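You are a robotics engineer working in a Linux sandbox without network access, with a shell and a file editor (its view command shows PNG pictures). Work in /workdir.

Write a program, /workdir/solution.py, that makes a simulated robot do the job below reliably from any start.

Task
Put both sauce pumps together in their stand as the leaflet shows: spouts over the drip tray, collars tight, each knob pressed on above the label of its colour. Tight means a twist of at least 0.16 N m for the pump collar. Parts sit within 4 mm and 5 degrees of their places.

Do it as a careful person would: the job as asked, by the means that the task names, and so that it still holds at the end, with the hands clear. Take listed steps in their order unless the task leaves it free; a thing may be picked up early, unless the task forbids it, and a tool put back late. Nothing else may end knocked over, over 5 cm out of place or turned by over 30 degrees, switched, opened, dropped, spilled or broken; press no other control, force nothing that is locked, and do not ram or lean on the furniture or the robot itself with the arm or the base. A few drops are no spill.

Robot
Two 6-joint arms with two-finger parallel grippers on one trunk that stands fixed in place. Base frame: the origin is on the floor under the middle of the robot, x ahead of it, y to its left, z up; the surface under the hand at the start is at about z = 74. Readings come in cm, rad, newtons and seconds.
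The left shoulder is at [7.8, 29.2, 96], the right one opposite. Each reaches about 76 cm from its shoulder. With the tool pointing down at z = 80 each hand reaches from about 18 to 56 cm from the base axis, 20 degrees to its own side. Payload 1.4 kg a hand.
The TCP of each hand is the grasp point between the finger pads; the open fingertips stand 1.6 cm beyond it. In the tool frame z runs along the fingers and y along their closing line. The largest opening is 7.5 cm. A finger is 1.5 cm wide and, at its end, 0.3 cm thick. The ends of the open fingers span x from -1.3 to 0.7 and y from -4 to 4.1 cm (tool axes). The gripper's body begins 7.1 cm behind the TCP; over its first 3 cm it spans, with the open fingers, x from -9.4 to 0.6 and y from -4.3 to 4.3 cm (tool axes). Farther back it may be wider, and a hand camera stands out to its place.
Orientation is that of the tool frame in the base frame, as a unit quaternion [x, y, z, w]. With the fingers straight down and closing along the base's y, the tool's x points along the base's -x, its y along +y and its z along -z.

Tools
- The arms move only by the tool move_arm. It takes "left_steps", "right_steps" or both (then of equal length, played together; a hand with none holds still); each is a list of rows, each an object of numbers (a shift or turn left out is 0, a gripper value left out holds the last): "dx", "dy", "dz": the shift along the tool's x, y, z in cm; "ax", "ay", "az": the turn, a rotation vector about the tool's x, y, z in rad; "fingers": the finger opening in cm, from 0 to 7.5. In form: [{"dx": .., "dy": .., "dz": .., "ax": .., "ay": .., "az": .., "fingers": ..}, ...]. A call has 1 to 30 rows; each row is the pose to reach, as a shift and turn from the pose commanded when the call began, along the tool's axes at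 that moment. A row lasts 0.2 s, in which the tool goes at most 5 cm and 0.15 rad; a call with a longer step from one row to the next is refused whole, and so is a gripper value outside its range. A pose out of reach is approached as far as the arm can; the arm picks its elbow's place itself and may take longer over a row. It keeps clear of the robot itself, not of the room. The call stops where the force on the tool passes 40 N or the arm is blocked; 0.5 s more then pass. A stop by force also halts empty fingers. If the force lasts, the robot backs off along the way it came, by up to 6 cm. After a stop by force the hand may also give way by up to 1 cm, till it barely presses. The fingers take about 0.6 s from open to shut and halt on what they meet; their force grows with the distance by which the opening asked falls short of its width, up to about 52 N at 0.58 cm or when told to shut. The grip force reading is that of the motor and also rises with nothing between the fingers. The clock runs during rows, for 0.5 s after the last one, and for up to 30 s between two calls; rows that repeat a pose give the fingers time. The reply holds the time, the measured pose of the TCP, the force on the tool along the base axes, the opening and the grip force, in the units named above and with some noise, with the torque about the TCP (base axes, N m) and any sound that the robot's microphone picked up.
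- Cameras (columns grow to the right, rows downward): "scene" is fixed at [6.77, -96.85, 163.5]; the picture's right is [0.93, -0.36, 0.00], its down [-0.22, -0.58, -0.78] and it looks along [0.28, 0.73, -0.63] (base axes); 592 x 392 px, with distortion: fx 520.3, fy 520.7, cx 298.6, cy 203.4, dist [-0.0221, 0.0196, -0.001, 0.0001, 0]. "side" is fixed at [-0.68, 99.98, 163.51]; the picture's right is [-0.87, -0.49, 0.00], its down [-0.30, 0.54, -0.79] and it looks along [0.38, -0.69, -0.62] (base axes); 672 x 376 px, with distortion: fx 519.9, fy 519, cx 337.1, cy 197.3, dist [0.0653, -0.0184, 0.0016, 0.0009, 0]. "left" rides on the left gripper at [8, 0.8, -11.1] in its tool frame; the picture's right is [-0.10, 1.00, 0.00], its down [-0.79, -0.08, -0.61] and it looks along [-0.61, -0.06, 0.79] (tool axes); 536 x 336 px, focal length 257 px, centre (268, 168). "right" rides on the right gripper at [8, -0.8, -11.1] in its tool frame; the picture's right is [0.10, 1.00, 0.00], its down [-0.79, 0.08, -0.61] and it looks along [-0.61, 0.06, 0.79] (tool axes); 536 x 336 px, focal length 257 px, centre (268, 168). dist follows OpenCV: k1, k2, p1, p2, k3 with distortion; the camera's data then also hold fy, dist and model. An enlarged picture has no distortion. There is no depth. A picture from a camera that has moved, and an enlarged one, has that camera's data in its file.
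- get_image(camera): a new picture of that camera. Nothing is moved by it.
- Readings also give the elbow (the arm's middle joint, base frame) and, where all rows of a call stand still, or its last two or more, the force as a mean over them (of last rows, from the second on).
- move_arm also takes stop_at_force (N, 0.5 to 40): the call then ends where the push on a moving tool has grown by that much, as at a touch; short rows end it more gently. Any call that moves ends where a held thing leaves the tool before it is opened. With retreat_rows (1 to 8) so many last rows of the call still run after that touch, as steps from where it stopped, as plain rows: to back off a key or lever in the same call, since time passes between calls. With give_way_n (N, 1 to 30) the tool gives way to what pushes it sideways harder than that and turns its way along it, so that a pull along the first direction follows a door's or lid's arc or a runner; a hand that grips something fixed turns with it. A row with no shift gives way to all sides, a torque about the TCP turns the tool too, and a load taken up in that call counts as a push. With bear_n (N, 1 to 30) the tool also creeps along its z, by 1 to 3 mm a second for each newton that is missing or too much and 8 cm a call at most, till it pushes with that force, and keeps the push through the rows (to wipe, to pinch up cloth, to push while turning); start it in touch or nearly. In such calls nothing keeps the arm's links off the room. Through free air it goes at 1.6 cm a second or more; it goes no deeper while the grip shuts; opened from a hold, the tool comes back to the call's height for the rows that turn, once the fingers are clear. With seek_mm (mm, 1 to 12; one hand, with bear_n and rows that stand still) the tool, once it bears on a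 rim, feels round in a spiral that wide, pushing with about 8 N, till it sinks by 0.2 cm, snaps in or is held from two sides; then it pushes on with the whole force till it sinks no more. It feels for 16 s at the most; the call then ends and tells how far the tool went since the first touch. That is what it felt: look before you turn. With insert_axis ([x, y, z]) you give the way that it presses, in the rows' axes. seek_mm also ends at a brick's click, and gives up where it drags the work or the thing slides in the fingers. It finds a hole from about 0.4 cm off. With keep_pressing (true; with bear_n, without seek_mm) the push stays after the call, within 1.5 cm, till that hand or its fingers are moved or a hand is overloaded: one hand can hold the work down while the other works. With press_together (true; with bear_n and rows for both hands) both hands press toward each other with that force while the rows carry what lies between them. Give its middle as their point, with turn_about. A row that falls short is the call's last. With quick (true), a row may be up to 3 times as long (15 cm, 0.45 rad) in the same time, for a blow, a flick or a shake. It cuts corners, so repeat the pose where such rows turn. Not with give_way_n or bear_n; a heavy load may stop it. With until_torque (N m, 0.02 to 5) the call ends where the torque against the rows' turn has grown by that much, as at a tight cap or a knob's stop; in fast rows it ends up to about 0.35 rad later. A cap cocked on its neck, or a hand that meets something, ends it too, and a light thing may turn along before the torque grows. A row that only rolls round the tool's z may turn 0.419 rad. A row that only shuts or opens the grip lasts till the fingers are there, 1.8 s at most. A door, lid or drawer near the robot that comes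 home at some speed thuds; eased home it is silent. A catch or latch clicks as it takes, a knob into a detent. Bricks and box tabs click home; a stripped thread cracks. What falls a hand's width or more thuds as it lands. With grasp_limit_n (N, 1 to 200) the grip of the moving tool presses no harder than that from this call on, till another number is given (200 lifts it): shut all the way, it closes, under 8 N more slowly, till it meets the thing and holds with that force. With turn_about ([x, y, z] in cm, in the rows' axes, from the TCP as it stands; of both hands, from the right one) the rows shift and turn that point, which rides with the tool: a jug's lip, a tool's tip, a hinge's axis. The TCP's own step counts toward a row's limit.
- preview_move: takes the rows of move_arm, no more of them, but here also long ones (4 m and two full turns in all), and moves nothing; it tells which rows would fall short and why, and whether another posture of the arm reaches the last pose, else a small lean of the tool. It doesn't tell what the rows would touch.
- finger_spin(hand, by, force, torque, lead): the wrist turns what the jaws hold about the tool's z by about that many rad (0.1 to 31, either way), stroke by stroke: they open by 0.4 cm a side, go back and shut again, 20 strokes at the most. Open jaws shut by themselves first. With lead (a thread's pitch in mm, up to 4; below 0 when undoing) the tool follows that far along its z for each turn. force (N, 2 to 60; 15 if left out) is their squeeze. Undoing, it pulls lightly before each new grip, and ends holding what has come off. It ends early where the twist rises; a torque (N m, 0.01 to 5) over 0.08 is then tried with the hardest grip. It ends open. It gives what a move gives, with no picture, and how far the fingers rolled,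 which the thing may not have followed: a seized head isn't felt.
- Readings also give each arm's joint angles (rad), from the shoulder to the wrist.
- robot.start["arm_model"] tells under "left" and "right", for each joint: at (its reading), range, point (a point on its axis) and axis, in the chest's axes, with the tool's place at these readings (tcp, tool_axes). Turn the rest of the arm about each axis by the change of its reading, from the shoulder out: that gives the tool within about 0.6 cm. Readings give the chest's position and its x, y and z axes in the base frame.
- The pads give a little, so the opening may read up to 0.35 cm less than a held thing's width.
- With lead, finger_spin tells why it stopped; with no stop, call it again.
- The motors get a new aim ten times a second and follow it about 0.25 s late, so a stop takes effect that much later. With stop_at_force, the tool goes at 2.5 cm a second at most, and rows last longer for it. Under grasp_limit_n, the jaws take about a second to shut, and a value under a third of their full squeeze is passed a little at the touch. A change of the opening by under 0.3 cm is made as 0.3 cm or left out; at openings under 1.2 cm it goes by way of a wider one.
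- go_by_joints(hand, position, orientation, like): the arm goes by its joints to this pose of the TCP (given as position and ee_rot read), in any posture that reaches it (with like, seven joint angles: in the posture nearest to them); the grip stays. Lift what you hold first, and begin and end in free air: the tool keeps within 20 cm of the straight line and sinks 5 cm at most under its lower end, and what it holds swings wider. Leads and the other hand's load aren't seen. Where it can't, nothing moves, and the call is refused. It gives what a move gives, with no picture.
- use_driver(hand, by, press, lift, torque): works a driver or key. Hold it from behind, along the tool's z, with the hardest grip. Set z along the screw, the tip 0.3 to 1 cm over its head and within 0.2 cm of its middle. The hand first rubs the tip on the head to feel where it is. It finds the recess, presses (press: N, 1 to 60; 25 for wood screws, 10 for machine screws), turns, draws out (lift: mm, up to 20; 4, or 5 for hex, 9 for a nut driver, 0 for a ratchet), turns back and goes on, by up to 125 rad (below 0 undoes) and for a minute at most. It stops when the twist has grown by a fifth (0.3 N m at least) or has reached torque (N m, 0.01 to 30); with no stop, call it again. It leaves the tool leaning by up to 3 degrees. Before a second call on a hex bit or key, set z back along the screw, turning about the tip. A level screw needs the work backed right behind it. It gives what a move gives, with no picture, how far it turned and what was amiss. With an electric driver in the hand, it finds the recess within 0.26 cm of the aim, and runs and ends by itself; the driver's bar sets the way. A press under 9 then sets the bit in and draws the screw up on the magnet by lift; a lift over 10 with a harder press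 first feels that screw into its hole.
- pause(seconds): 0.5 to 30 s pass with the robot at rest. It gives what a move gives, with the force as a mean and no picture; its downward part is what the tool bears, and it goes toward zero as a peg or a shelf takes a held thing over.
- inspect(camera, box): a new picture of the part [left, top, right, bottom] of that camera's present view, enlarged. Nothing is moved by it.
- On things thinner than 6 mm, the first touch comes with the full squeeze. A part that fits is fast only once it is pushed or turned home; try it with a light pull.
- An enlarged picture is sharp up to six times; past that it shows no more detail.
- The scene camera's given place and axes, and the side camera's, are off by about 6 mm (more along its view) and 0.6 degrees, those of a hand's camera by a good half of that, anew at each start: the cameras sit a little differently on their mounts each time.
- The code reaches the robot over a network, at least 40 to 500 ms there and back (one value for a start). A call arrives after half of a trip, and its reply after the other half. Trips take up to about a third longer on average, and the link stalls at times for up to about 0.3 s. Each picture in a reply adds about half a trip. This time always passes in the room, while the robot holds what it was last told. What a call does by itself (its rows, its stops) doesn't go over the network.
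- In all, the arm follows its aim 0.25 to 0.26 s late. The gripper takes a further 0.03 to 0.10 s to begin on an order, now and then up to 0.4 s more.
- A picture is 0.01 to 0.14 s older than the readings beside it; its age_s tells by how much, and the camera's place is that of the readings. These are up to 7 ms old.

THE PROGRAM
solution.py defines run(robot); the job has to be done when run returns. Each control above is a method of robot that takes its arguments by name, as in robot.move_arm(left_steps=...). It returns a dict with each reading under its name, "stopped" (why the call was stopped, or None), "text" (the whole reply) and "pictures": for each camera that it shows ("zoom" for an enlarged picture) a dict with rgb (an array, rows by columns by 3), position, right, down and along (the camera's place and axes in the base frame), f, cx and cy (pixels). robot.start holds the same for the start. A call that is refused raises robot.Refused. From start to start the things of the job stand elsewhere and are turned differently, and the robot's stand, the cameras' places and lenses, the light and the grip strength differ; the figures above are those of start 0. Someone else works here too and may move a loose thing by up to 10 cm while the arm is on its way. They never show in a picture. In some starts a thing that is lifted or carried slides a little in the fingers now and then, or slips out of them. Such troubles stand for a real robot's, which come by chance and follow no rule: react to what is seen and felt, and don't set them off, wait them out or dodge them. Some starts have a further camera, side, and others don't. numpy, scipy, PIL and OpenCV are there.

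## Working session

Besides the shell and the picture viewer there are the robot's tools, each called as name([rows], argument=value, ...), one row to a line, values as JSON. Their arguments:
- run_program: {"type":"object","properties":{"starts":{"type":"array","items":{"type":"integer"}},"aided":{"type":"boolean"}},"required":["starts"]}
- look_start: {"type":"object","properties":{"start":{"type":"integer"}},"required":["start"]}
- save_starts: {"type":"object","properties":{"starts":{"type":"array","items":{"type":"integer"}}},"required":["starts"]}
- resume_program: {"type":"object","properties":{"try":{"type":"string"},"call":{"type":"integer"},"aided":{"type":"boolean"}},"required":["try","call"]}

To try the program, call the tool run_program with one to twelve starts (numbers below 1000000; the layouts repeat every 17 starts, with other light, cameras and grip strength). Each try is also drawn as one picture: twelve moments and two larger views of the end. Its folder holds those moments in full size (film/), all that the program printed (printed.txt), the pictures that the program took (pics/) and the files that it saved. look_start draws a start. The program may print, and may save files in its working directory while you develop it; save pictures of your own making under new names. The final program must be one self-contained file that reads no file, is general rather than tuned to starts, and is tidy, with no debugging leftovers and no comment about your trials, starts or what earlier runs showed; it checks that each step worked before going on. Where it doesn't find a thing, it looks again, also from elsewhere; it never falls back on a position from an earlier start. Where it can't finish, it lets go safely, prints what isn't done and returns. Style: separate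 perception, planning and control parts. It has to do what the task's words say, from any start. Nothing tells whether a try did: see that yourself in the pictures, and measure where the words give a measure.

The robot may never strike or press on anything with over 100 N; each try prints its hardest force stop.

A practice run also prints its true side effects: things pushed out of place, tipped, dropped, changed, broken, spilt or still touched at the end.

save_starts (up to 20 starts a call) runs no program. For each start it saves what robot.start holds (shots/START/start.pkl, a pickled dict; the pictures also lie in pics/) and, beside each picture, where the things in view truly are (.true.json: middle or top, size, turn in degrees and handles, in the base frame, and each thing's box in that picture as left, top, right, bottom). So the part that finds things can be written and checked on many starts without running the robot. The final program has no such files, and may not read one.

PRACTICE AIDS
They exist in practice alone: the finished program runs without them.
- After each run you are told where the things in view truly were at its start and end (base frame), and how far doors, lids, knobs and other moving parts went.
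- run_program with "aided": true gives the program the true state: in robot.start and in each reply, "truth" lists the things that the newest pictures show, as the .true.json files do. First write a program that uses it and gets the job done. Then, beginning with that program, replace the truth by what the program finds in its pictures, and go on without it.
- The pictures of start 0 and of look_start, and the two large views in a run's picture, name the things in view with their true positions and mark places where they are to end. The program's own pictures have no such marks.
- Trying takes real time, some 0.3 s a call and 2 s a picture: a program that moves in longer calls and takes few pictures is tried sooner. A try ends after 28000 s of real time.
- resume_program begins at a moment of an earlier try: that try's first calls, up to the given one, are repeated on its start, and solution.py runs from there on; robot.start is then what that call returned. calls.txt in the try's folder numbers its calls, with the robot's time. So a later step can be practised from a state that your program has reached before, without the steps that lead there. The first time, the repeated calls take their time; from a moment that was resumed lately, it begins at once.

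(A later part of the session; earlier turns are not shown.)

```bash
cd /workdir; cat src/a_geometry.py src/b_shapes.py src/c_parts.py
```

```text
import functools
import itertools
import math

import cv2
import numpy as np
from scipy.optimize import least_squares
from scipy.spatial.transform import Rotation


# ---------------------------------------------------------------- geometry (cm, rad)

UP = np.array([0.0, 0.0, 1.0])


def unit(v):
    v = np.asarray(v, float)
    return v / np.maximum(np.linalg.norm(v, axis=-1, keepdims=True), 1e-12)


def wrap(angle, period=2 * math.pi):
    return (angle + period / 2) % period - period / 2


def rot(vector):
    return cv2.Rodrigues(np.asarray(vector, float))[0]


def rotvec(matrix):
    return Rotation.from_matrix(matrix[:3, :3]).as_rotvec()


def pose(position=(0, 0, 0), rotation=None):
    T = np.eye(4)
    T[:3, 3] = position
    if rotation is not None:
        T[:3, :3] = rotation
    return T


def flat_pose(x, y, z, yaw=0.0):
    return pose((x, y, z), rot((0, 0, yaw)))


def inverse(T):
    return pose(-T[:3, :3].T @ T[:3, 3], T[:3, :3].T)


def apply(T, points):
    return np.asarray(points, float) @ T[:3, :3].T + T[:3, 3]


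def shifted(T, shift):
    return pose(T[:3, 3] + shift, T[:3, :3])


def yaw_of(T):
    return math.atan2(T[1, 0] - T[0, 1], T[0, 0] + T[1, 1])


def tilt_of(T):
    return math.acos(min(1.0, max(-1.0, T[2, 2])))


def blend(A, B, s):
    turn = rotvec(B[:3, :3] @ A[:3, :3].T)
    return pose(A[:3, 3] + s * (B[:3, 3] - A[:3, 3]), rot(s * turn) @ A[:3, :3])


def gap(A, B):
    """Distance and angle between two poses."""
    return (float(np.linalg.norm(A[:3, 3] - B[:3, 3])),
            float(np.linalg.norm(rotvec(A[:3, :3].T @ B[:3, :3]))))


def tool_rotation(heading, pitch):
    """Jaws level, fingers leaning from straight down by pitch towards heading."""
    c, s = math.cos(pitch), math.sin(pitch)
    return rot((0, 0, heading)) @ np.array([[-c, 0, s], [0, 1, 0], [-s, 0, -c]])


class Kinematics:
    """Forward and inverse kinematics of one arm, from the robot's own arm model."""

    MOVING = [0, 1, 3, 4, 5, 6]

    def __init__(self, model, chest_position, chest_axes):
        chest = pose(chest_position, np.array(chest_axes, float).T)
        pick = lambda key: np.array(model[key], float)[self.MOVING]
        self.at, self.range = pick("at"), pick("range")
        self.points = apply(chest, pick("point"))
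        self.axes = unit(pick("axis") @ chest[:3, :3].T)
        u, _, vt = np.linalg.svd(np.array(model["tool_axes"], float).T)
        self.tool = chest @ pose(model["tcp"], u @ vt)
        self.base = self.points[0]
        p, a = self.points, self.axes
        along = np.linalg.lstsq(np.stack([a[4], -a[5]], 1), p[5] - p[4], rcond=None)[0]
        self.wrist = p[4] + along[0] * a[4]
        self.wrist_in_tool = apply(inverse(self.tool), self.wrist)
        radial = np.cross(a[1], UP)
        self.heading = math.atan2(radial[1], radial[0])
        plane = lambda v: complex(v @ radial, v[2])
        self.shoulder = plane(p[1] - p[0])
        self.upper, self.fore = plane(p[2] - p[1]), plane(p[3] - p[2])
        self.stub, self.swing = plane(self.wrist - p[3]), plane(a[4])
        self.stretched = self.at[2] - np.angle(self.upper / self.fore)

    def frames(self, q):
        """How each link has moved from the model's posture."""
        T, out = np.eye(4), []
        for point, axis, angle in zip(self.points, self.axes, np.asarray(q) - self.at):
            R = rot(axis * angle)
            T = T @ pose(point - R @ point, R)
            out.append(T)
        return out

    def forward(self, q):
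        return self.frames(q)[-1] @ self.tool

    def joints_in_space(self, q):
        frames = self.frames(q)
        points = np.array([apply(F, p) for F, p in zip(frames, self.points)])
        axes = np.array([F[:3, :3] @ a for F, a in zip(frames, self.axes)])
        return points, axes, frames[-1] @ self.tool

    def jacobian(self, q):
        points, axes, T = self.joints_in_space(q)
        return np.vstack([np.cross(axes, T[:3, 3] - points).T, axes.T])

    def load(self, q):
        """The torque (N m) that the arm's own weight roughly puts on each joint."""
        p, axes, T = self.joints_in_space(q)
        centres = np.array([(p[1] + 3 * p[2]) / 4, (p[2] + 2 * p[3]) / 3, p[4], apply(T, (-4.4, 0, -11))])
        weights = np.array([10.0, 9.0, 4.0, 9.0]) * (np.arange(6)[:, None] <= np.array([1, 2, 3, 5]))
        lever = weights @ centres - weights.sum(1)[:, None] * p
        return (lever[:, 0] * axes[:, 1] - lever[:, 1] * axes[:, 0]) / 100

    def inverse(self, T):
        """Joint angles (elbow up) for a tool pose, or None beyond the arm's length; ranges are not checked."""
        a = self.axes
        wrist = apply(T, self.wrist_in_tool) - self.base
        heading = math.atan2(wrist[1], wrist[0])
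        R = rot((0, 0, self.heading - heading)) @ T[:3, :3] @ self.tool[:3, :3].T
        radial = np.cross(a[1], UP)
        roll_axis = R @ a[5]
        side = np.sign(np.cross(a[1], a[5]) @ a[4])
        swing = unit(np.cross(a[1], roll_axis)) * side
        lean = np.angle(complex(swing @ radial, swing[2]) / self.swing)
        goal = complex(math.hypot(wrist[0], wrist[1]), wrist[2]) - self.shoulder - self.stub * np.exp(1j * lean)
        l1, l2, d = abs(self.upper), abs(self.fore), abs(goal)
        if not abs(l1 - l2) < d < l1 + l2:
            return None
        upper = np.angle(goal) + math.acos((l1 * l1 + d * d - l2 * l2) / (2 * l1 * d))
        fore = np.angle(goal - l1 * np.exp(1j * upper))
        turns = -np.array([upper - np.angle(self.upper), fore - np.angle(self.fore), lean])
        R = rot(-a[1] * turns[2]) @ R
        about = lambda axis, u, v: math.atan2(np.cross(u, v) @ axis, u @ v - (u @ axis) * (v @ axis))
        q5 = about(a[4], a[5], R @ a[5])
        q6 = about(a[5], a[4], rot(-a[4] * q5) @ R @ a[4])
        change = [(heading - self.heading) * np.sign(a[0, 2]), turns[0], turns[1] - turns[0],
                  turns[2] - turns[1], q5, q6]
        middle = self.range.mean(1)
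        return middle + wrap(self.at + change - middle)

    def margin(self, q):
        """The smallest distance of a joint from the end of its range."""
        if q is None:
            return -1.0
        return float(np.minimum(q - self.range[:, 0], self.range[:, 1] - q).min())
from a_geometry import *  # build:drop

# ---------------------------------------------------------------- shapes of the things

FACETS = np.array([(math.cos(a), math.sin(a)) for a in np.arange(16) * math.pi / 8])


def disc(radius, x=0.0, y=0.0):
    """A cross-section is (x, y, half length, half width, corner radius)."""
    return np.array([x, y, radius, radius, radius])


def rect(x0, x1, y0, y1, corner=0.0):
    return np.array([(x0 + x1) / 2, (y0 + y1) / 2, (x1 - x0) / 2, (y1 - y0) / 2, corner])


def centred(length, width, corner=0.0):
    return np.array([0.0, 0.0, length / 2, width / 2, corner])


def section_distance(section, xy):
    q = np.abs(xy - section[..., :2]) - section[..., 2:4] + section[..., 4:5]
    outside = np.maximum(q, 0)
    return np.hypot(outside[..., 0], outside[..., 1]) + np.minimum(q.max(-1), 0) - section[..., 4]


def section_lines(section, z):
    """The outline of a cross-section as runs of (points, tangents)."""
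    x, y, a, b, r = section
    runs = []
    for k, (sx, sy) in enumerate(((1, 1), (-1, 1), (-1, -1), (1, -1))):
        corner = np.array([x + sx * (a - r), y + sy * (b - r), z])
        if r > 0.2:
            n = 10 if a - r < 0.01 else 3
            angle = (k + (np.arange(n) + 0.5) / n) * math.pi / 2
            out = np.stack([np.cos(angle), np.sin(angle), 0 * angle], 1)
            runs.append((corner + r * out, np.cross(UP, out)))
        out = np.array([-math.sin(k * math.pi / 2), math.cos(k * math.pi / 2), 0])
        along = np.cross(UP, out)
        length = 2 * ((b if k % 2 else a) - r)
        if length > 0.8:
            runs.append(straight_line(corner + r * out, corner + r * out + length * along))
    return runs


def section_ring(section, spacing):
    """Points round a cross-section."""
    x, y, a, b, r = section
    angle = np.linspace(0, math.pi / 2, 2 + int(1.6 * r / spacing))
    along, across = np.arange(0, a - r, spacing), np.arange(0, b - r, spacing)
    quarter = np.vstack([np.column_stack([a - r + r * np.cos(angle), b - r + r * np.sin(angle)])[:None if r else 1],
                         np.column_stack([along, b + 0 * along]), np.column_stack([a + 0 * across, across])])
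    return np.vstack([quarter * signs for signs in ((1, 1), (-1, 1), (-1, -1), (1, -1))]) + [x, y]


def straight_line(start, end):
    n = int(min(24, 4 + np.linalg.norm(end - start) / 0.47))
    s = (np.arange(n)[:, None] + 0.5) / n
    return start + s * (end - start), np.tile(unit(end - start), (n, 1))


class Solid:
    """The body between two cross-sections, with an optional straight hole.

    lines names the edges that show: b and t the lower and upper outline, B and T those of the hole,
    s the sides.
    """

    def __init__(self, low, z0, z1, high=None, hole=None, lines="bts", frame=None):
        self.low, self.high = low, low if high is None else high
        self.z0, self.z1, self.hole, self.lines = z0, z1, hole, lines
        self.frame = np.eye(4) if frame is None else frame
        self.into = inverse(self.frame)
        support = lambda s: FACETS @ s[:2] + np.abs(FACETS) @ (s[2:4] - s[4]) + s[4]
        slope = (support(self.high) - support(self.low)) / (z1 - z0)
        self.normals = np.vstack([np.column_stack([FACETS, -slope]), [UP, -UP]])
        skin = 0.03 + 0.025 * self.low[4]
        self.offsets = np.concatenate([support(self.low) - slope * z0 - skin, [z1 - 0.02, -z0 - 0.02]])
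        middle = (self.low[:2] + self.high[:2]) / 2
        self.middle = apply(self.frame, [*middle, (z0 + z1) / 2])
        reach = max(np.linalg.norm(np.abs(s[:2] - middle) + s[2:4]) for s in (self.low, self.high))
        self.radius = math.hypot(reach, (z1 - z0) / 2)

    def placed(self, runs):
        return [(apply(self.frame, p), t @ self.frame[:3, :3].T) for p, t in runs]

    def corners(self, section, z):
        return [np.array([section[0] + sx * (section[2] - section[4]), section[1] + sy * (section[3] - section[4]), z])
                for sx, sy in ((1, 1), (-1, 1), (-1, -1), (1, -1))]

    def creases(self):
        runs = []
        for flag, section, z in (("b", self.low, self.z0), ("t", self.high, self.z1),
                                 ("B", self.hole, self.z0), ("T", self.hole, self.z1)):
            if flag in self.lines:
                runs += section_lines(section, z)
        if "s" in self.lines and self.low[4] == 0:
            runs += map(straight_line, self.corners(self.low, self.z0), self.corners(self.high, self.z1))
        return self.placed(runs)

    def limbs(self, eye):
        """Where the round sides turn away from the eye."""
        if "s" not in self.lines or self.low[4] == 0:
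            return []
        eye = apply(self.into, eye)
        r0, r1 = self.low[4], self.high[4]
        at_eye = r0 + (r1 - r0) * (eye[2] - self.z0) / (self.z1 - self.z0)
        is_round = self.low[2] - r0 < 0.01
        runs = []
        for low, high in list(zip(self.corners(self.low, self.z0), self.corners(self.high, self.z1)))[:1 if is_round else 4]:
            toward = eye[:2] - low[:2]
            if abs(at_eye) >= 0.9 * np.linalg.norm(toward):
                continue
            for side in (-1, 1):
                angle = math.atan2(toward[1], toward[0]) + side * math.acos(at_eye / np.linalg.norm(toward))
                out = np.array([math.cos(angle), math.sin(angle), 0])
                if is_round or np.all(out[:2] * (low[:2] - self.low[:2]) >= 0):
                    runs.append(straight_line(low + r0 * out, high + r1 * out))
        return self.placed(runs)

    def blocks(self, eye, points):
        """Which of the points this solid hides from the eye."""
        eye, rays = apply(self.into, eye), (points - eye) @ self.frame[:3, :3]
        room, speed = self.offsets - self.normals @ eye, rays @ self.normals.T
        t = room / np.where(np.abs(speed) < 1e-9, 1e-9, speed)
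        enter = np.where(speed <= -1e-9, t, 0).max(1)
        leave = np.where(speed > -1e-9, t, 1).min(1)
        hit = np.maximum(enter, 0) < np.minimum(leave, 1)
        if self.hole is not None:
            inside = lambda s: section_distance(self.hole, eye[:2] + s[:, None] * rays[:, :2]) < 0.04
            hit &= ~(inside(np.maximum(enter, 0)) & inside(np.minimum(leave, 1)))
        return hit

    def distance(self, points):
        p = apply(self.into, points)
        s = np.clip((p[:, 2:] - self.z0) / (self.z1 - self.z0), 0, 1)
        flat = section_distance(self.low + s * (self.high - self.low), p[:, :2])
        if self.hole is not None:
            flat = np.maximum(flat, -section_distance(self.hole, p[:, :2]))
        tall = np.maximum(self.z0 - p[:, 2], p[:, 2] - self.z1)
        return np.hypot(np.maximum(flat, 0), np.maximum(tall, 0)) + np.minimum(np.maximum(flat, tall), 0)

    def surface(self, spacing):
        """Points all over the outside."""
        layers = []
        for s in np.linspace(0, 1, 2 + int((self.z1 - self.z0) / spacing)):
            layers.append((section_ring(self.low + s * (self.high - self.low), spacing), self.z0 + s * (self.z1 - self.z0)))
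        for section, z in ((self.low, self.z0), (self.high, self.z1)):
            axes = (np.arange(c - half + spacing / 2, c + half, spacing) for c, half in zip(section[:2], section[2:4]))
            face = np.stack(np.meshgrid(*axes), -1).reshape(-1, 2)
            face = face[section_distance(section, face) < 0]
            if self.hole is not None:
                face = np.vstack([face[section_distance(self.hole, face) > 0], section_ring(self.hole, spacing)])
            layers.append((face, z))
        return apply(self.frame, np.vstack([np.column_stack([xy, np.full(len(xy), z)]) for xy, z in layers]))


def rod(start, end, radius, lines="s"):
    start, end = np.array(start, float), np.array(end, float)
    axis = unit(end - start)
    turn = unit(np.cross(UP, axis) + [1e-9, 0, 0]) * math.acos(np.clip(axis[2], -1, 1))
    return Solid(disc(radius), 0, np.linalg.norm(end - start), lines=lines, frame=pose(start, rot(turn)))


class Shape:
    """Solids in a thing's own frame: the origin in the middle of its foot, z up."""

    def __init__(self, solids, marks=(), period=2 * math.pi):
        self.solids, self.period, self.clouds = solids, period, {}
        self.creases = [run for solid in solids for run in solid.creases()] + list(marks)
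        middles = np.array([s.middle for s in solids])
        self.middles, self.radii = middles, np.array([s.radius for s in solids])
        self.middle = (middles.max(0) + middles.min(0)) / 2
        self.radius = float((np.linalg.norm(middles - self.middle, axis=1) + self.radii).max())

    def outline(self, eye):
        """Points, tangents, run numbers and spacing of the edges, hidden ones included."""
        runs = self.creases + [run for solid in self.solids for run in solid.limbs(eye)]
        number = np.repeat(np.arange(len(runs)), [len(p) for p, _ in runs])
        points = np.vstack([p for p, _ in runs])
        first = np.searchsorted(number, np.arange(len(runs)))
        spacing = np.linalg.norm(points[first + 1] - points[first], axis=1)
        return points, np.vstack([t for _, t in runs]), number, spacing[number]

    def hides(self, eye, points):
        hidden = np.zeros(len(points), bool)
        rays = unit(points - eye)
        toward = self.middles - eye
        near = (toward ** 2).sum(1) - (rays @ toward.T) ** 2 < self.radii ** 2
        for solid, candidates in zip(self.solids, near.T):
            index = np.flatnonzero(candidates & ~hidden)
            if len(index):
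                hidden[index] = solid.blocks(eye, points[index])
        return hidden

    def distance(self, points):
        return np.min([solid.distance(points) for solid in self.solids], axis=0)

    def surface(self, spacing):
        if spacing not in self.clouds:
            self.clouds[spacing] = np.vstack([solid.surface(spacing) for solid in self.solids])
        return self.clouds[spacing]
from b_shapes import *  # build:drop

# ---------------------------------------------------------------- the pump set and the hand, as models

TABLE = 74.0
PLATFORM_FRONT, PLATFORM_TOP = 16.2, 85.5
BAY_Y, LEDGE_X, STAND_FLOOR, STAND_FRONT = 5.3, -9.02, 0.42, -6.15
STAND_PLAN = rect(-12.32, 6.15, -10.43, 10.43)
NECK_X, NECK_TOP = 1.2, 2.71
LABEL_Z = (3.0, 5.18)
RACK_HOLES, RACK_FLOOR = (-8.25, -2.75, 2.75, 8.25), 0.4


def polyline(*points):
    points = np.array(points, float)
    return [straight_line(a, b) for a, b in zip(points, points[1:])]


def stand_shape():
    x, y, top, rim, low, high = -STAND_FRONT, 10.43, 5.58, 1.16, *LABEL_Z
    marks = section_lines(centred(2 * x, 2 * y), top)
    marks += polyline((-x, y, rim), (-12.32, y, rim), (-12.32, -y, rim), (-x, -y, rim))
    marks += polyline((-x, 9.75, rim), (-11.88, 9.75, rim), (-11.88, -9.75, rim), (-x, -9.75, rim))
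    marks += polyline((-x, -9.75, STAND_FLOOR), (-x, 9.75, STAND_FLOOR))
    solids = [Solid(rect(-12.32, x, -y, y), 0, STAND_FLOOR, lines=""),
              Solid(rect(-12.32, -x, -y, y), STAND_FLOOR, rim, hole=rect(-11.88, -x, -9.75, 9.75), lines="")]
    for side in (1, -1):
        near, far = side * (BAY_Y - 4), side * (BAY_Y + 4)
        marks += polyline(*[(-x - 0.02, *p) for p in ((near, low), (far, low), (far, high), (near, high), (near, low))])
        marks += polyline((-x, side * y, rim), (-x, side * y, top)) + polyline((x, side * y, rim), (x, side * y, top))
        bay = rect(-5.67, 5.67, side * BAY_Y - 4.67, side * BAY_Y + 4.67)
        solids.append(Solid(rect(-x, x, *sorted((0, side * y))), STAND_FLOOR, top, hole=bay, lines="T"))
    return Shape(solids, marks)


def lid_shape():
    spout = [(-3.4, 0, 1.09), (-3.4, 0, 4.1), (-4.2, 0, 4.78), (-7.9, 0, 5.05), (-8.77, 0, 4.1), (-8.89, 0, 3.31)]
    return Shape([Solid(centred(11.38, 9.38), 0.73, 1.09, hole=disc(1.35, NECK_X), lines="bt"),
                  Solid(centred(10.2, 8.2), 0, 0.73, hole=centred(9.6, 7.6), lines=""),
                  Solid(disc(1.77, NECK_X), 1.09, NECK_TOP, hole=disc(1.35, NECK_X), lines="btsT")]
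                 + [rod(a, b, 0.49, "" if k % 2 else "s") for k, (a, b) in enumerate(zip(spout, spout[1:]))])


def tray_shape():
    ribs = [Solid(rect(-2.38, 2.38, 2.5 * k - 0.19, 2.5 * k + 0.19), 0.2, 1.48, lines="t") for k in range(-3, 4)]
    return Shape([Solid(centred(5.24, 18.92, 0.6), 0.2, 1.78, hole=centred(4.76, 18.44, 0.35), lines="btsT"),
                  Solid(centred(4.9, 18.6, 0.6), 0, 0.2, lines="")] + ribs, period=math.pi)


def rack_shape():
    cells = [Solid(rect(-2.39, 2.39, y - 2.75, y + 2.75), 0, 3.39, hole=disc(1.41 if k % 2 else 1.07, 0, y), lines="T")
             for k, y in enumerate(RACK_HOLES)]
    return Shape(cells, Solid(centred(4.78, 22), 0, 3.39).creases())


SHAPES = {
    "stand": stand_shape(),
    "rack": rack_shape(),
    "tray": tray_shape(),
    "lid": lid_shape(),
    "jar": Shape([Solid(centred(10.48, 8.52, 0.55), 0.2, 7.98, centred(11, 9, 0.76), centred(10.44, 8.44, 0.55), "btsT"),
                  Solid(centred(10.2, 8.2, 0.55), 0, 0.3, lines="")], period=math.pi),
    "barrel": Shape([Solid(disc(1.0), 0, 0.4, disc(1.3), lines=""),
                     Solid(disc(1.3), 0.4, 8.78, hole=disc(0.97), lines="bs"),
                     Solid(disc(1.69), 8.78, 9.94, hole=disc(0.97), lines="bsT"),
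                     Solid(disc(1.69), 9.94, 10.13, disc(1.61), disc(1.19), "tT")], period=0),
    "plunger": Shape([Solid(disc(0.94), 0, 3.41),
                      Solid(disc(0.51), 3.41, 13.28, lines="ts"),
                      Solid(disc(0.51), 13.28, 13.4, disc(0.38), lines="")], period=0),
    "collar": Shape([Solid(disc(2.3), 0.05, 2.33, hole=disc(1.85), lines="bs"),
                     Solid(disc(2.3), 2.33, 2.77, disc(2.1), disc(0.58), "btT")], period=0),
    "knob": Shape([Solid(disc(1.11), 0, 1.6, lines="bs"),
                   Solid(disc(1.9), 1.6, 2.61),
                   Solid(disc(1.9), 2.61, 3.01, disc(1.5), lines="ts")], period=0),
}


def on_side(low, high, middle):
    """The pose of a round thing that lies on two of its rims, each given by radius and height."""
    tilt = math.atan2(high[1] - low[1], high[0] - low[0])
    return pose((-middle * math.sin(tilt), 0, low[0] * math.sin(tilt) - low[1] * math.cos(tilt)), rot((0, tilt, 0)))


def on_head(height):
    return pose(height * UP, rot((0, math.pi, 0)))


FALLEN = {"barrel": [on_side((1.3, 0.4), (1.69, 8.78), 5.0)],
          "plunger": [on_side((0.94, 3.41), (0.51, 13.28), 6.7)],
          "collar": [on_side((2.3, 0), (2.3, 2.33), 1.4), on_head(2.77)],
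          "knob": [on_side((1.11, 0), (1.9, 1.6), 2.0), on_side((1.9, 1.6), (1.9, 2.61), 2.0), on_head(3.01)]}


def finger_solids(opening, grown=0.0):
    solids = []
    for side in (1, -1):
        across = lambda inner, outer: sorted((side * (opening / 2 + inner - grown), side * (opening / 2 + outer + grown)))
        tip, knee, root = rect(-0.9, 0.45, *across(0, 0.21)), rect(-3.07, 0.6, *across(0, 0.63)), rect(-6, 0.6, *across(0.25, 2.3))
        for section in (tip, knee, root):
            section[2] += grown
        solids += [Solid(knee, -1.43, 1.6 + grown, tip, lines=""), Solid(root, -5.3, -1.43, knee, lines=""),
                   Solid(rect(-9.4, 0.6 + grown, *across(0.25, 2.4)), -7.2, -5.3, root, lines="")]
    return solids


@functools.lru_cache(maxsize=None)
def fingertips():
    return Shape(finger_solids(0.0)[::3])


def finger_edges(opening):
    """The fingers' silhouette as their own camera sees it when they are wide open."""
    marks = []
    for side in (1, -1):
        at = lambda x, y, z: (x, side * (opening / 2 + y), z)
        marks += polyline(at(0.45, 0.21, 1.5), at(0.6, 0.626, -1.435), at(0.6, 2.063, -4.77))
        marks += polyline(at(0.4, 0, 1.6), at(-0.906, 0, 1.6), at(-3.07, 0, -1.435), at(-5.9, 0.236, -4.77))
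    return Shape([PALM], marks)


PALM = Solid(rect(-9.4, 0.7, -4.8, 4.8), -10.5, -7.0, lines="")
MOTOR = Solid(disc(3.8, -4.4), -19.5, -10.5, lines="")
LENS = np.array([8.0, 0.0, -11.1])


def hand_shape(opening, side, grown=0.0):
    """Fingers, body and camera in the tool frame; side is 1 for the left hand and -1 for the right."""
    lens = LENS + [0, 0.8 * side, 0]
    camera = [rod(lens + [1.4, 0, -1.8], lens + [-0.2, 0, 0.3], 1.5, ""), rod((-1, 0, -12.3), lens + [0, 0, -1], 0.6, "")]
    return Shape(finger_solids(opening, grown) + [PALM, MOTOR] + ([] if grown else camera))
```

```bash
cd /workdir; cat src/d_vision.py src/e_belief.py
```

```text
from b_shapes import *  # build:drop

# ---------------------------------------------------------------- perception: pictures and edges

DIRECTIONS = 8


class Picture:
    """An undistorted picture with its lens, and the edges in it."""

    def __init__(self, data):
        self.rgb = np.asarray(data["rgb"])
        self.f = float(data["f"])
        self.centre = np.array([data["cx"] - 0.5, data["cy"] - 0.5])
        self.size = np.array(self.rgb.shape[1::-1])
        u, _, vt = np.linalg.svd(np.column_stack([data["right"], data["down"], data["along"]]))
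        self.stated = pose(data["position"], u @ vt)
        self.smooth = cv2.GaussianBlur(self.rgb.astype(np.float32), (0, 0), 0.8)
        dx, dy = (cv2.Sobel(self.smooth, cv2.CV_32F, *order, scale=1 / 8) for order in ((1, 0), (0, 1)))
        self.tensor = [(a * b).mean(2) for a, b in ((dx, dx), (dx, dy), (dy, dy))]
        self.grain = 0.6 + 1.5 * float(np.sqrt(np.percentile((self.tensor[0] + self.tensor[2])[::3, ::3], 30)))
        self.maps = {}

    def pixels(self, local):
        return self.centre + self.f * local[..., :2] / np.maximum(local[..., 2:], 1e-3)

    def inside(self, pixels, border=2):
        return np.all((pixels > border) & (pixels < self.size - 1 - border), axis=-1)

    def strength(self, slope):
        """Edge slope on a scale from 0 to 1, so that faint edges count nearly as much as strong ones."""
        return slope ** 2 / (slope ** 2 + (2 * self.grain) ** 2)

    def edge_map(self, spread):
        """For each direction, how much each pixel lies on an edge across it, less what is usual nearby."""
        if spread not in self.maps:
            if 0 not in self.maps:
                self.maps[0] = self.thin_edges()
            layers = self.maps[0]
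            if spread:
                near = cv2.getStructuringElement(cv2.MORPH_ELLIPSE, (2 * spread - 1,) * 2)
                layers = [cv2.GaussianBlur(cv2.dilate(layer, near), (0, 0), 0.7 * spread) for layer in layers]
                layers = [layer - 0.7 * cv2.blur(layer, (8 * spread + 13,) * 2) for layer in layers]
            self.maps[spread] = np.array(layers)
        return self.maps[spread]

    def thin_edges(self):
        xx, xy, yy = self.tensor
        angle = 0.5 * np.arctan2(2 * xy, xx - yy)
        slope = np.sqrt(np.hypot(xx - yy, 2 * xy))
        u, v = np.meshgrid(*(np.arange(n, dtype=np.float32) for n in self.size))
        du, dv = np.cos(angle), np.sin(angle)
        crest = slope >= np.maximum(*(cv2.remap(slope, u + s * du, v + s * dv, cv2.INTER_LINEAR) for s in (-1, 1)))
        value = cv2.dilate(crest.astype(np.float32), np.ones((2, 2), np.uint8)) * self.strength(slope)
        return np.array([value * np.clip(3 * np.cos(2 * angle - 2 * k * math.pi / DIRECTIONS) - 1.8, 0, 1)
                         for k in range(DIRECTIONS)], np.float32)

    def edge_score(self, pixels, normals, spread):
        """The edge map's value at these pixels; 0 outside the picture."""
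        direction = np.rint(np.arctan2(normals[..., 1], normals[..., 0]) * DIRECTIONS / math.pi).astype(int) % DIRECTIONS
        u, v = (np.rint(pixels[..., k]).astype(int) for k in (0, 1))
        ok = (u >= 0) & (u < self.size[0]) & (v >= 0) & (v < self.size[1])
        return self.edge_map(spread)[direction, v * ok, u * ok] * ok

    def nearest_edges(self, pixels, normals, room, reach):
        """How far along each normal, within its room, the likeliest edge lies, and how strong it is."""
        steps = np.arange(-math.ceil(2 * reach) - 2, math.ceil(2 * reach) + 2.1, 0.5)
        along = np.stack([-normals[:, 1], normals[:, 0]], 1)
        profile = 0
        for side in (-1.2, 0, 1.2):
            at = ((pixels + side * along)[:, None] + steps[:, None] * normals[:, None]).astype(np.float32)
            profile = profile + cv2.remap(self.smooth, at[..., 0], at[..., 1], cv2.INTER_LINEAR,
                                          borderMode=cv2.BORDER_REPLICATE) / 3
        slope = np.sqrt(((profile[:, 3:] - profile[:, :-3]) ** 2).mean(2)) / 1.5
        before, here, after = slope[:, :-2], slope[:, 1:-1], slope[:, 2:]
        offset = (steps[1:-4] + 0.75) + 0.25 * (after - before) / np.maximum(2 * here - before - after, 1e-6)
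        allowed = (offset > -room[:, :1]) & (offset < room[:, 1:])
        strength = self.strength(here) * ((here >= before) & (here > after) & allowed)
        best = np.argmax(strength * here ** 0.25 * np.exp(-0.5 * np.minimum((offset / reach) ** 2, 50)), axis=1)
        rows = np.arange(len(best))
        strength = strength[rows, best]
        return np.where(strength > 0, offset[rows, best], 0), strength


class Outline:
    """The edges of one thing that a camera can see."""

    def __init__(self, picture, camera, shape, place, blockers=(), spacing=3.0):
        self.picture = picture
        eye = apply(inverse(place), camera[:3, 3])
        self.points, self.tangents, self.runs, self.spacing = shape.outline(eye)
        self.project(inverse(camera) @ place)
        self.all_runs = len(self.points)
        self.index = np.arange(len(self.points))
        self.keep(picture.inside(self.pixels) & (self.local[:, 2] > 2) & (self.length > 0.15))
        cells = np.column_stack([self.runs, np.floor(self.pixels / spacing)]).astype(np.int64) @ [1 << 24, 1 << 12, 1]
        self.keep(np.sort(np.unique(cells, return_index=True)[1]))
        self.keep(~shape.hides(eye, self.points))
        self.unblocked = len(self.points)
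        for other, where in blockers:
            if len(self.points):
                into = inverse(where)
                self.keep(~other.hides(apply(into, camera[:3, 3]), apply(into @ place, self.points)))
        self.gaps = self.gaps_to_neighbours(spacing)

    def gaps_to_neighbours(self, least):
        """Pixels to the next edge that runs alongside, against and with each normal."""
        (u, v), (nu, nv) = self.pixels.T.astype(np.float32), self.normals.T.astype(np.float32)
        du, dv = u - u[:, None], v - v[:, None]
        parallel = nu * nu[:, None] + nv * nv[:, None]
        alongside = (np.abs(parallel) > 0.8) & (self.runs != self.runs[:, None])
        parallel = np.where(alongside, parallel, 1)
        across = (du * nu + dv * nv) / parallel
        span = np.maximum(least, 0.6 * self.spacing * self.length * self.picture.f / self.local[:, 2])
        alongside &= np.abs((dv * nu[:, None] - du * nv[:, None]) / parallel) < span
        alongside &= np.abs(across) > 0.4
        return np.column_stack([np.where(alongside & (s * across > 0), s * across, 99).min(1, initial=99) for s in (-1, 1)])

    def match(self, reach):
        """Offsets to the picture's edges, their strength, and the doubt from edges too close to tell apart."""
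        offset, strength = self.picture.nearest_edges(self.pixels, self.normals, np.maximum(0.55 * self.gaps, 1.0), reach)
        crowding = self.gaps.min(1)
        return offset, strength, np.where(crowding < 4, 0.5 * np.minimum(crowding, 4.5 - crowding), 0)

    def __len__(self):
        return len(self.points)

    def keep(self, which):
        for name in ("points", "tangents", "runs", "spacing", "local", "pixels", "normals", "length", "index"):
            setattr(self, name, getattr(self, name)[which])

    def project(self, into_camera):
        self.local = apply(into_camera, self.points)
        self.pixels = self.picture.pixels(self.local)
        t = self.tangents @ into_camera[:3, :3].T
        along = t[:, :2] - self.local[:, :2] * t[:, 2:] / np.maximum(self.local[:, 2:], 1e-3)
        self.length = np.hypot(along[:, 0], along[:, 1])
        self.normals = np.stack([-along[:, 1], along[:, 0]], 1) / np.maximum(self.length, 1e-9)[:, None]

    def motion(self, camera):
        """Pixels moved (points, 2, 6) per twist of the thing, given about the base frame's origin."""
        x, y, z = self.local.T
        lens = np.stack([np.stack([1 / z, 0 * z, -x / z ** 2], 1), np.stack([0 * z, 1 / z, -y / z ** 2], 1)], 1)
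        shift = self.picture.f * lens @ camera[:3, :3].T
        return np.concatenate([shift, np.cross(apply(camera, self.local)[:, None], shift)], 2)
from d_vision import *  # build:drop

# ---------------------------------------------------------------- perception: the joint estimate


def twist_about(origin, axes=np.eye(3)):
    """From a shift and a turn about origin (along axes) to a twist about the base frame's origin."""
    lever = np.cross(origin, axes.T).T
    return np.block([[axes, lever], [np.zeros((3, 3)), axes]])


def nudged(T, change):
    return pose(T[:3, 3] + change[:3], rot(change[3:]) @ T[:3, :3])


class Belief:
    """One Gaussian over all that is uncertain: things, cameras and the arms' hidden errors.

    A member has a value and a method nudge(change); its error has a slot in the covariance.
    """

    def __init__(self):
        self.slots, self.cov = {}, np.zeros((0, 0))
        self.random = np.random.default_rng(0)

    def add(self, member, sigmas):
        n, m = len(self.cov), len(sigmas)
        self.slots[member] = slice(n, n + m)
        self.cov = np.pad(self.cov, (0, m))
        self.loosen(member, sigmas)

    def drop(self, member):
        slot = self.slots.pop(member)
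        size = slot.stop - slot.start
        self.cov = np.delete(np.delete(self.cov, slot, 0), slot, 1)
        self.slots = {m: s if s.start < slot.start else slice(s.start - size, s.stop - size) for m, s in self.slots.items()}

    def loosen(self, member, sigmas):
        slot = self.slots[member]
        self.cov[slot, slot] += np.diag(np.square(sigmas))

    def redefine(self, member, matrix, sigmas):
        """The member's error becomes matrix times the present errors, plus fresh noise."""
        slot = self.slots[member]
        rows = matrix @ self.cov
        self.cov[slot, :], self.cov[:, slot] = rows, rows.T
        self.cov[slot, slot] = rows @ matrix.T
        self.loosen(member, sigmas)

    def forget(self, member, sigmas):
        self.redefine(member, np.zeros((len(sigmas), len(self.cov))), sigmas)

    def spread_over(self, member, block):
        matrix = np.zeros((len(block), len(self.cov)))
        matrix[:, self.slots[member]] = block
        return matrix

    def save(self):
        return {member: member.value.copy() for member in self.slots}, self.cov.copy()

    def restore(self, saved, change=None):
        values, cov = saved
        self.cov = cov.copy()
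        for member, slot in self.slots.items():
            member.value = values[member].copy()
            if change is not None and change[slot].any():
                member.nudge(change[slot])

    def measure(self, matrix, residual, sigmas):
        """Take in that matrix times the errors was found to be residual."""
        gain = np.linalg.solve(matrix @ self.cov @ matrix.T + np.diag(np.square(sigmas)), matrix @ self.cov).T
        self.restore(self.save(), gain @ residual)
        self.cov -= gain @ matrix @ self.cov
        self.cov = (self.cov + self.cov.T) / 2


class Placed:
    """Something with an uncertain pose, in the base frame or in that of a carrier."""

    def __init__(self, belief, T, sigmas, carrier=None):
        self.belief, self.value, self.carrier = belief, T.copy(), carrier
        belief.add(self, sigmas)

    @property
    def T(self):
        return self.value if self.carrier is None else self.carrier.T @ self.value

    @property
    def position(self):
        return self.T[:3, 3]

    def nudge(self, change):
        self.value = nudged(self.value, change)

    def twist(self):
        """How the errors in the belief move it."""
        if self.carrier is None:
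            return self.belief.spread_over(self, twist_about(self.position))
        return self.carrier.twist() + self.belief.spread_over(self, twist_about(self.position, self.carrier.T[:3, :3]))

    def jolt(self, frame, sigmas):
        """It may have shifted along, and turned about, the axes of frame."""
        slot, axes = self.belief.slots[self], np.eye(3) if self.carrier is None else self.carrier.T[:3, :3]
        root = np.linalg.solve(twist_about(self.position, axes), twist_about(frame[:3, 3], frame[:3, :3])) * sigmas
        self.belief.cov[slot, slot] += root @ root.T

    def motion_in(self, other, frame):
        """How the errors move it against another member (None: the room), along and about the axes of frame."""
        twist = self.twist() if other is None else self.twist() - other.twist()
        return np.linalg.solve(twist_about(frame[:3, 3], frame[:3, :3]), twist)

    def doubt(self, other, frame):
        motion = self.motion_in(other, frame)
        return np.sqrt(np.maximum(((motion @ self.belief.cov) * motion).sum(1), 0))

    def hand_to(self, carrier, sigmas):
        """Let it ride with another carrier (None: the room) from where it is now."""
        T, twist = self.T, self.twist()
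        frame = np.eye(4) if carrier is None else carrier.T
        if carrier is not None:
            twist = twist - carrier.twist()
        self.value, self.carrier = inverse(frame) @ T, carrier
        self.belief.redefine(self, np.linalg.solve(twist_about(T[:3, 3], frame[:3, :3]), twist), sigmas)


class Alignment:
    """Fits the belief to the edges of some things in several views (a picture for each camera) at once."""

    MODEL_ERROR = 0.025
    SPREADS = (16, 8, 4, 2, 1)

    def __init__(self, belief, views, things, blockers):
        self.belief, self.views, self.blockers = belief, views, blockers
        self.things = list(things)
        self.prior = belief.save()
        self.change = np.zeros(len(belief.cov))
        self.trace()
        self.met, self.support, self.surprise, self.score = {}, {}, 0.0, 0.0

    def trace(self):
        around = [(b, b.shape, b.T) for b in self.blockers]
        traced = {(camera, t): Outline(picture, camera.T, t.shape, t.T, [(s, T) for b, s, T in around if b is not t])
                  for camera, picture in self.views.items() for t in self.things}
        self.outlines = {key: outline for key, outline in traced.items() if len(outline) >= 6}

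    def move_to(self, change):
        self.change = change
        self.belief.restore(self.prior, change)
        for (camera, thing), outline in self.outlines.items():
            outline.project(inverse(camera.T) @ thing.T)

    def samples(self, root):
        """For each view: its picture, and some edge points with their normals and their motion along root."""
        for camera, picture in self.views.items():
            parts = [(o.pixels, o.normals, o.motion(camera.T) @ ((thing.twist() - camera.twist()) @ root))
                     for (seen_by, thing), o in self.outlines.items() if seen_by is camera]
            if parts:
                pixels, normals, motion = map(np.concatenate, zip(*parts))
                chosen = np.sort(self.belief.random.permutation(len(pixels))[:220 if len(self.views) == 1 else 130])
                yield picture, pixels[chosen], normals[chosen], motion[chosen].reshape(-1, root.shape[1])

    def search(self, widest):
        """Try many poses within the prior, from coarse to fine, and move to the best."""
        values, vectors = np.linalg.eigh(self.prior[1])
        root = vectors[:, values > 1e-12] * np.sqrt(values[values > 1e-12])
        samples = list(self.samples(root))
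        motion = np.vstack([sample[-1] for sample in samples])
        _, sizes, modes = np.linalg.svd(motion / math.sqrt(len(motion) / 2), full_matrices=False)
        count = min(8, int((sizes > 0.7).sum()))
        if count == 0:
            return 0.0
        sizes, modes = sizes[:count], modes[:count]
        here = modes @ np.linalg.lstsq(root, self.change, rcond=None)[0]
        best, width = np.zeros((1, count)), np.minimum(1.5, widest / sizes)
        for spread in [s for s in self.SPREADS if s <= max(1, min(widest, sizes[0]) / 2)] + [1]:
            tries = best[self.belief.random.integers(len(best), size=900)]
            tries = np.vstack([best, tries + width * self.belief.random.normal(size=tries.shape)])
            score = -0.25 * ((tries + here) ** 2).sum(1)
            for picture, pixels, normals, motion in samples:
                moved = pixels + (tries @ (modes @ motion.T)).reshape(len(tries), -1, 2)
                score += 40 * min(1.0, len(pixels) / 120) ** 0.5 * picture.edge_score(moved, normals, spread).mean(1)
            best = self.distinct(tries[np.argsort(-score)[:80]], sizes / spread)
            width = np.minimum(0.7, 0.6 * spread / sizes)
        self.move_to(self.change + root @ modes.T @ best[0])
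        return float(np.linalg.norm(best[0] * sizes))

    @staticmethod
    def distinct(ranked, scale, most=6):
        kept = [ranked[0]]
        for candidate in ranked[1:]:
            if len(kept) < most and np.linalg.norm((np.array(kept) - candidate) * scale, axis=1).min() > 1.0:
                kept.append(candidate)
        return np.array(kept)

    def step(self, reach):
        """One robust Gauss-Newton step towards the nearest edges."""
        n = len(self.change)
        information, pull = np.zeros((n, n)), np.zeros(n)
        for (camera, thing), outline in self.outlines.items():
            offset, strength, doubt = outline.match(reach)
            scale, twist = outline.picture.f / outline.local[:, 2], thing.twist() - camera.twist()
            tolerance = np.maximum(0.7 * reach, 1.5 * self.MODEL_ERROR * scale)
            trust = strength / (1 + (offset / tolerance) ** 2) ** 2
            company = np.bincount(outline.runs, trust)[outline.runs]
            weight = trust / (0.3 + company * (0.04 + doubt ** 2 + (self.MODEL_ERROR * scale) ** 2))
            rows = np.einsum("ni,nij->nj", outline.normals, outline.motion(camera.T))
            information += twist.T @ ((rows.T * weight) @ rows) @ twist
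            pull += twist.T @ (rows.T @ (weight * offset))
            self.met[camera, thing] = float(np.mean(strength * (np.abs(offset) < np.maximum(1.2, 0.05 * scale))))
        cov = self.prior[1]
        blend_in = np.linalg.inv(np.eye(n) + information @ cov)
        dual = blend_in @ (pull + information @ self.change)
        self.move_to(cov @ dual)
        self.surprise = math.sqrt(max(0.0, dual @ self.change))
        self.posterior = (cov @ blend_in + blend_in.T @ cov) / 2

    def share_met(self, things):
        """What share of these things' edges the pictures bear out."""
        keys = [key for key in self.met if key[1] in things]
        return float(np.average([self.met[key] for key in keys], weights=[len(self.outlines[key]) ** 0.7 for key in keys]))

    def run(self, widest=200.0):
        for _ in range(2):
            moved = self.search(widest) if self.outlines else 0
            if moved > 3:
                self.trace()
            if moved < 10:
                break
            widest = 0.25 * moved + 2
        if self.outlines:
            for reach in (3.0, 2.0, 1.5, 1.2, 1.2):
                self.step(reach)
            self.support = {thing: self.share_met([thing]) for _, thing in self.met}
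            self.score = self.share_met(self.things)
        return self

    def accept(self):
        self.belief.cov = self.posterior

    def reject(self):
        self.belief.restore(self.prior)
```

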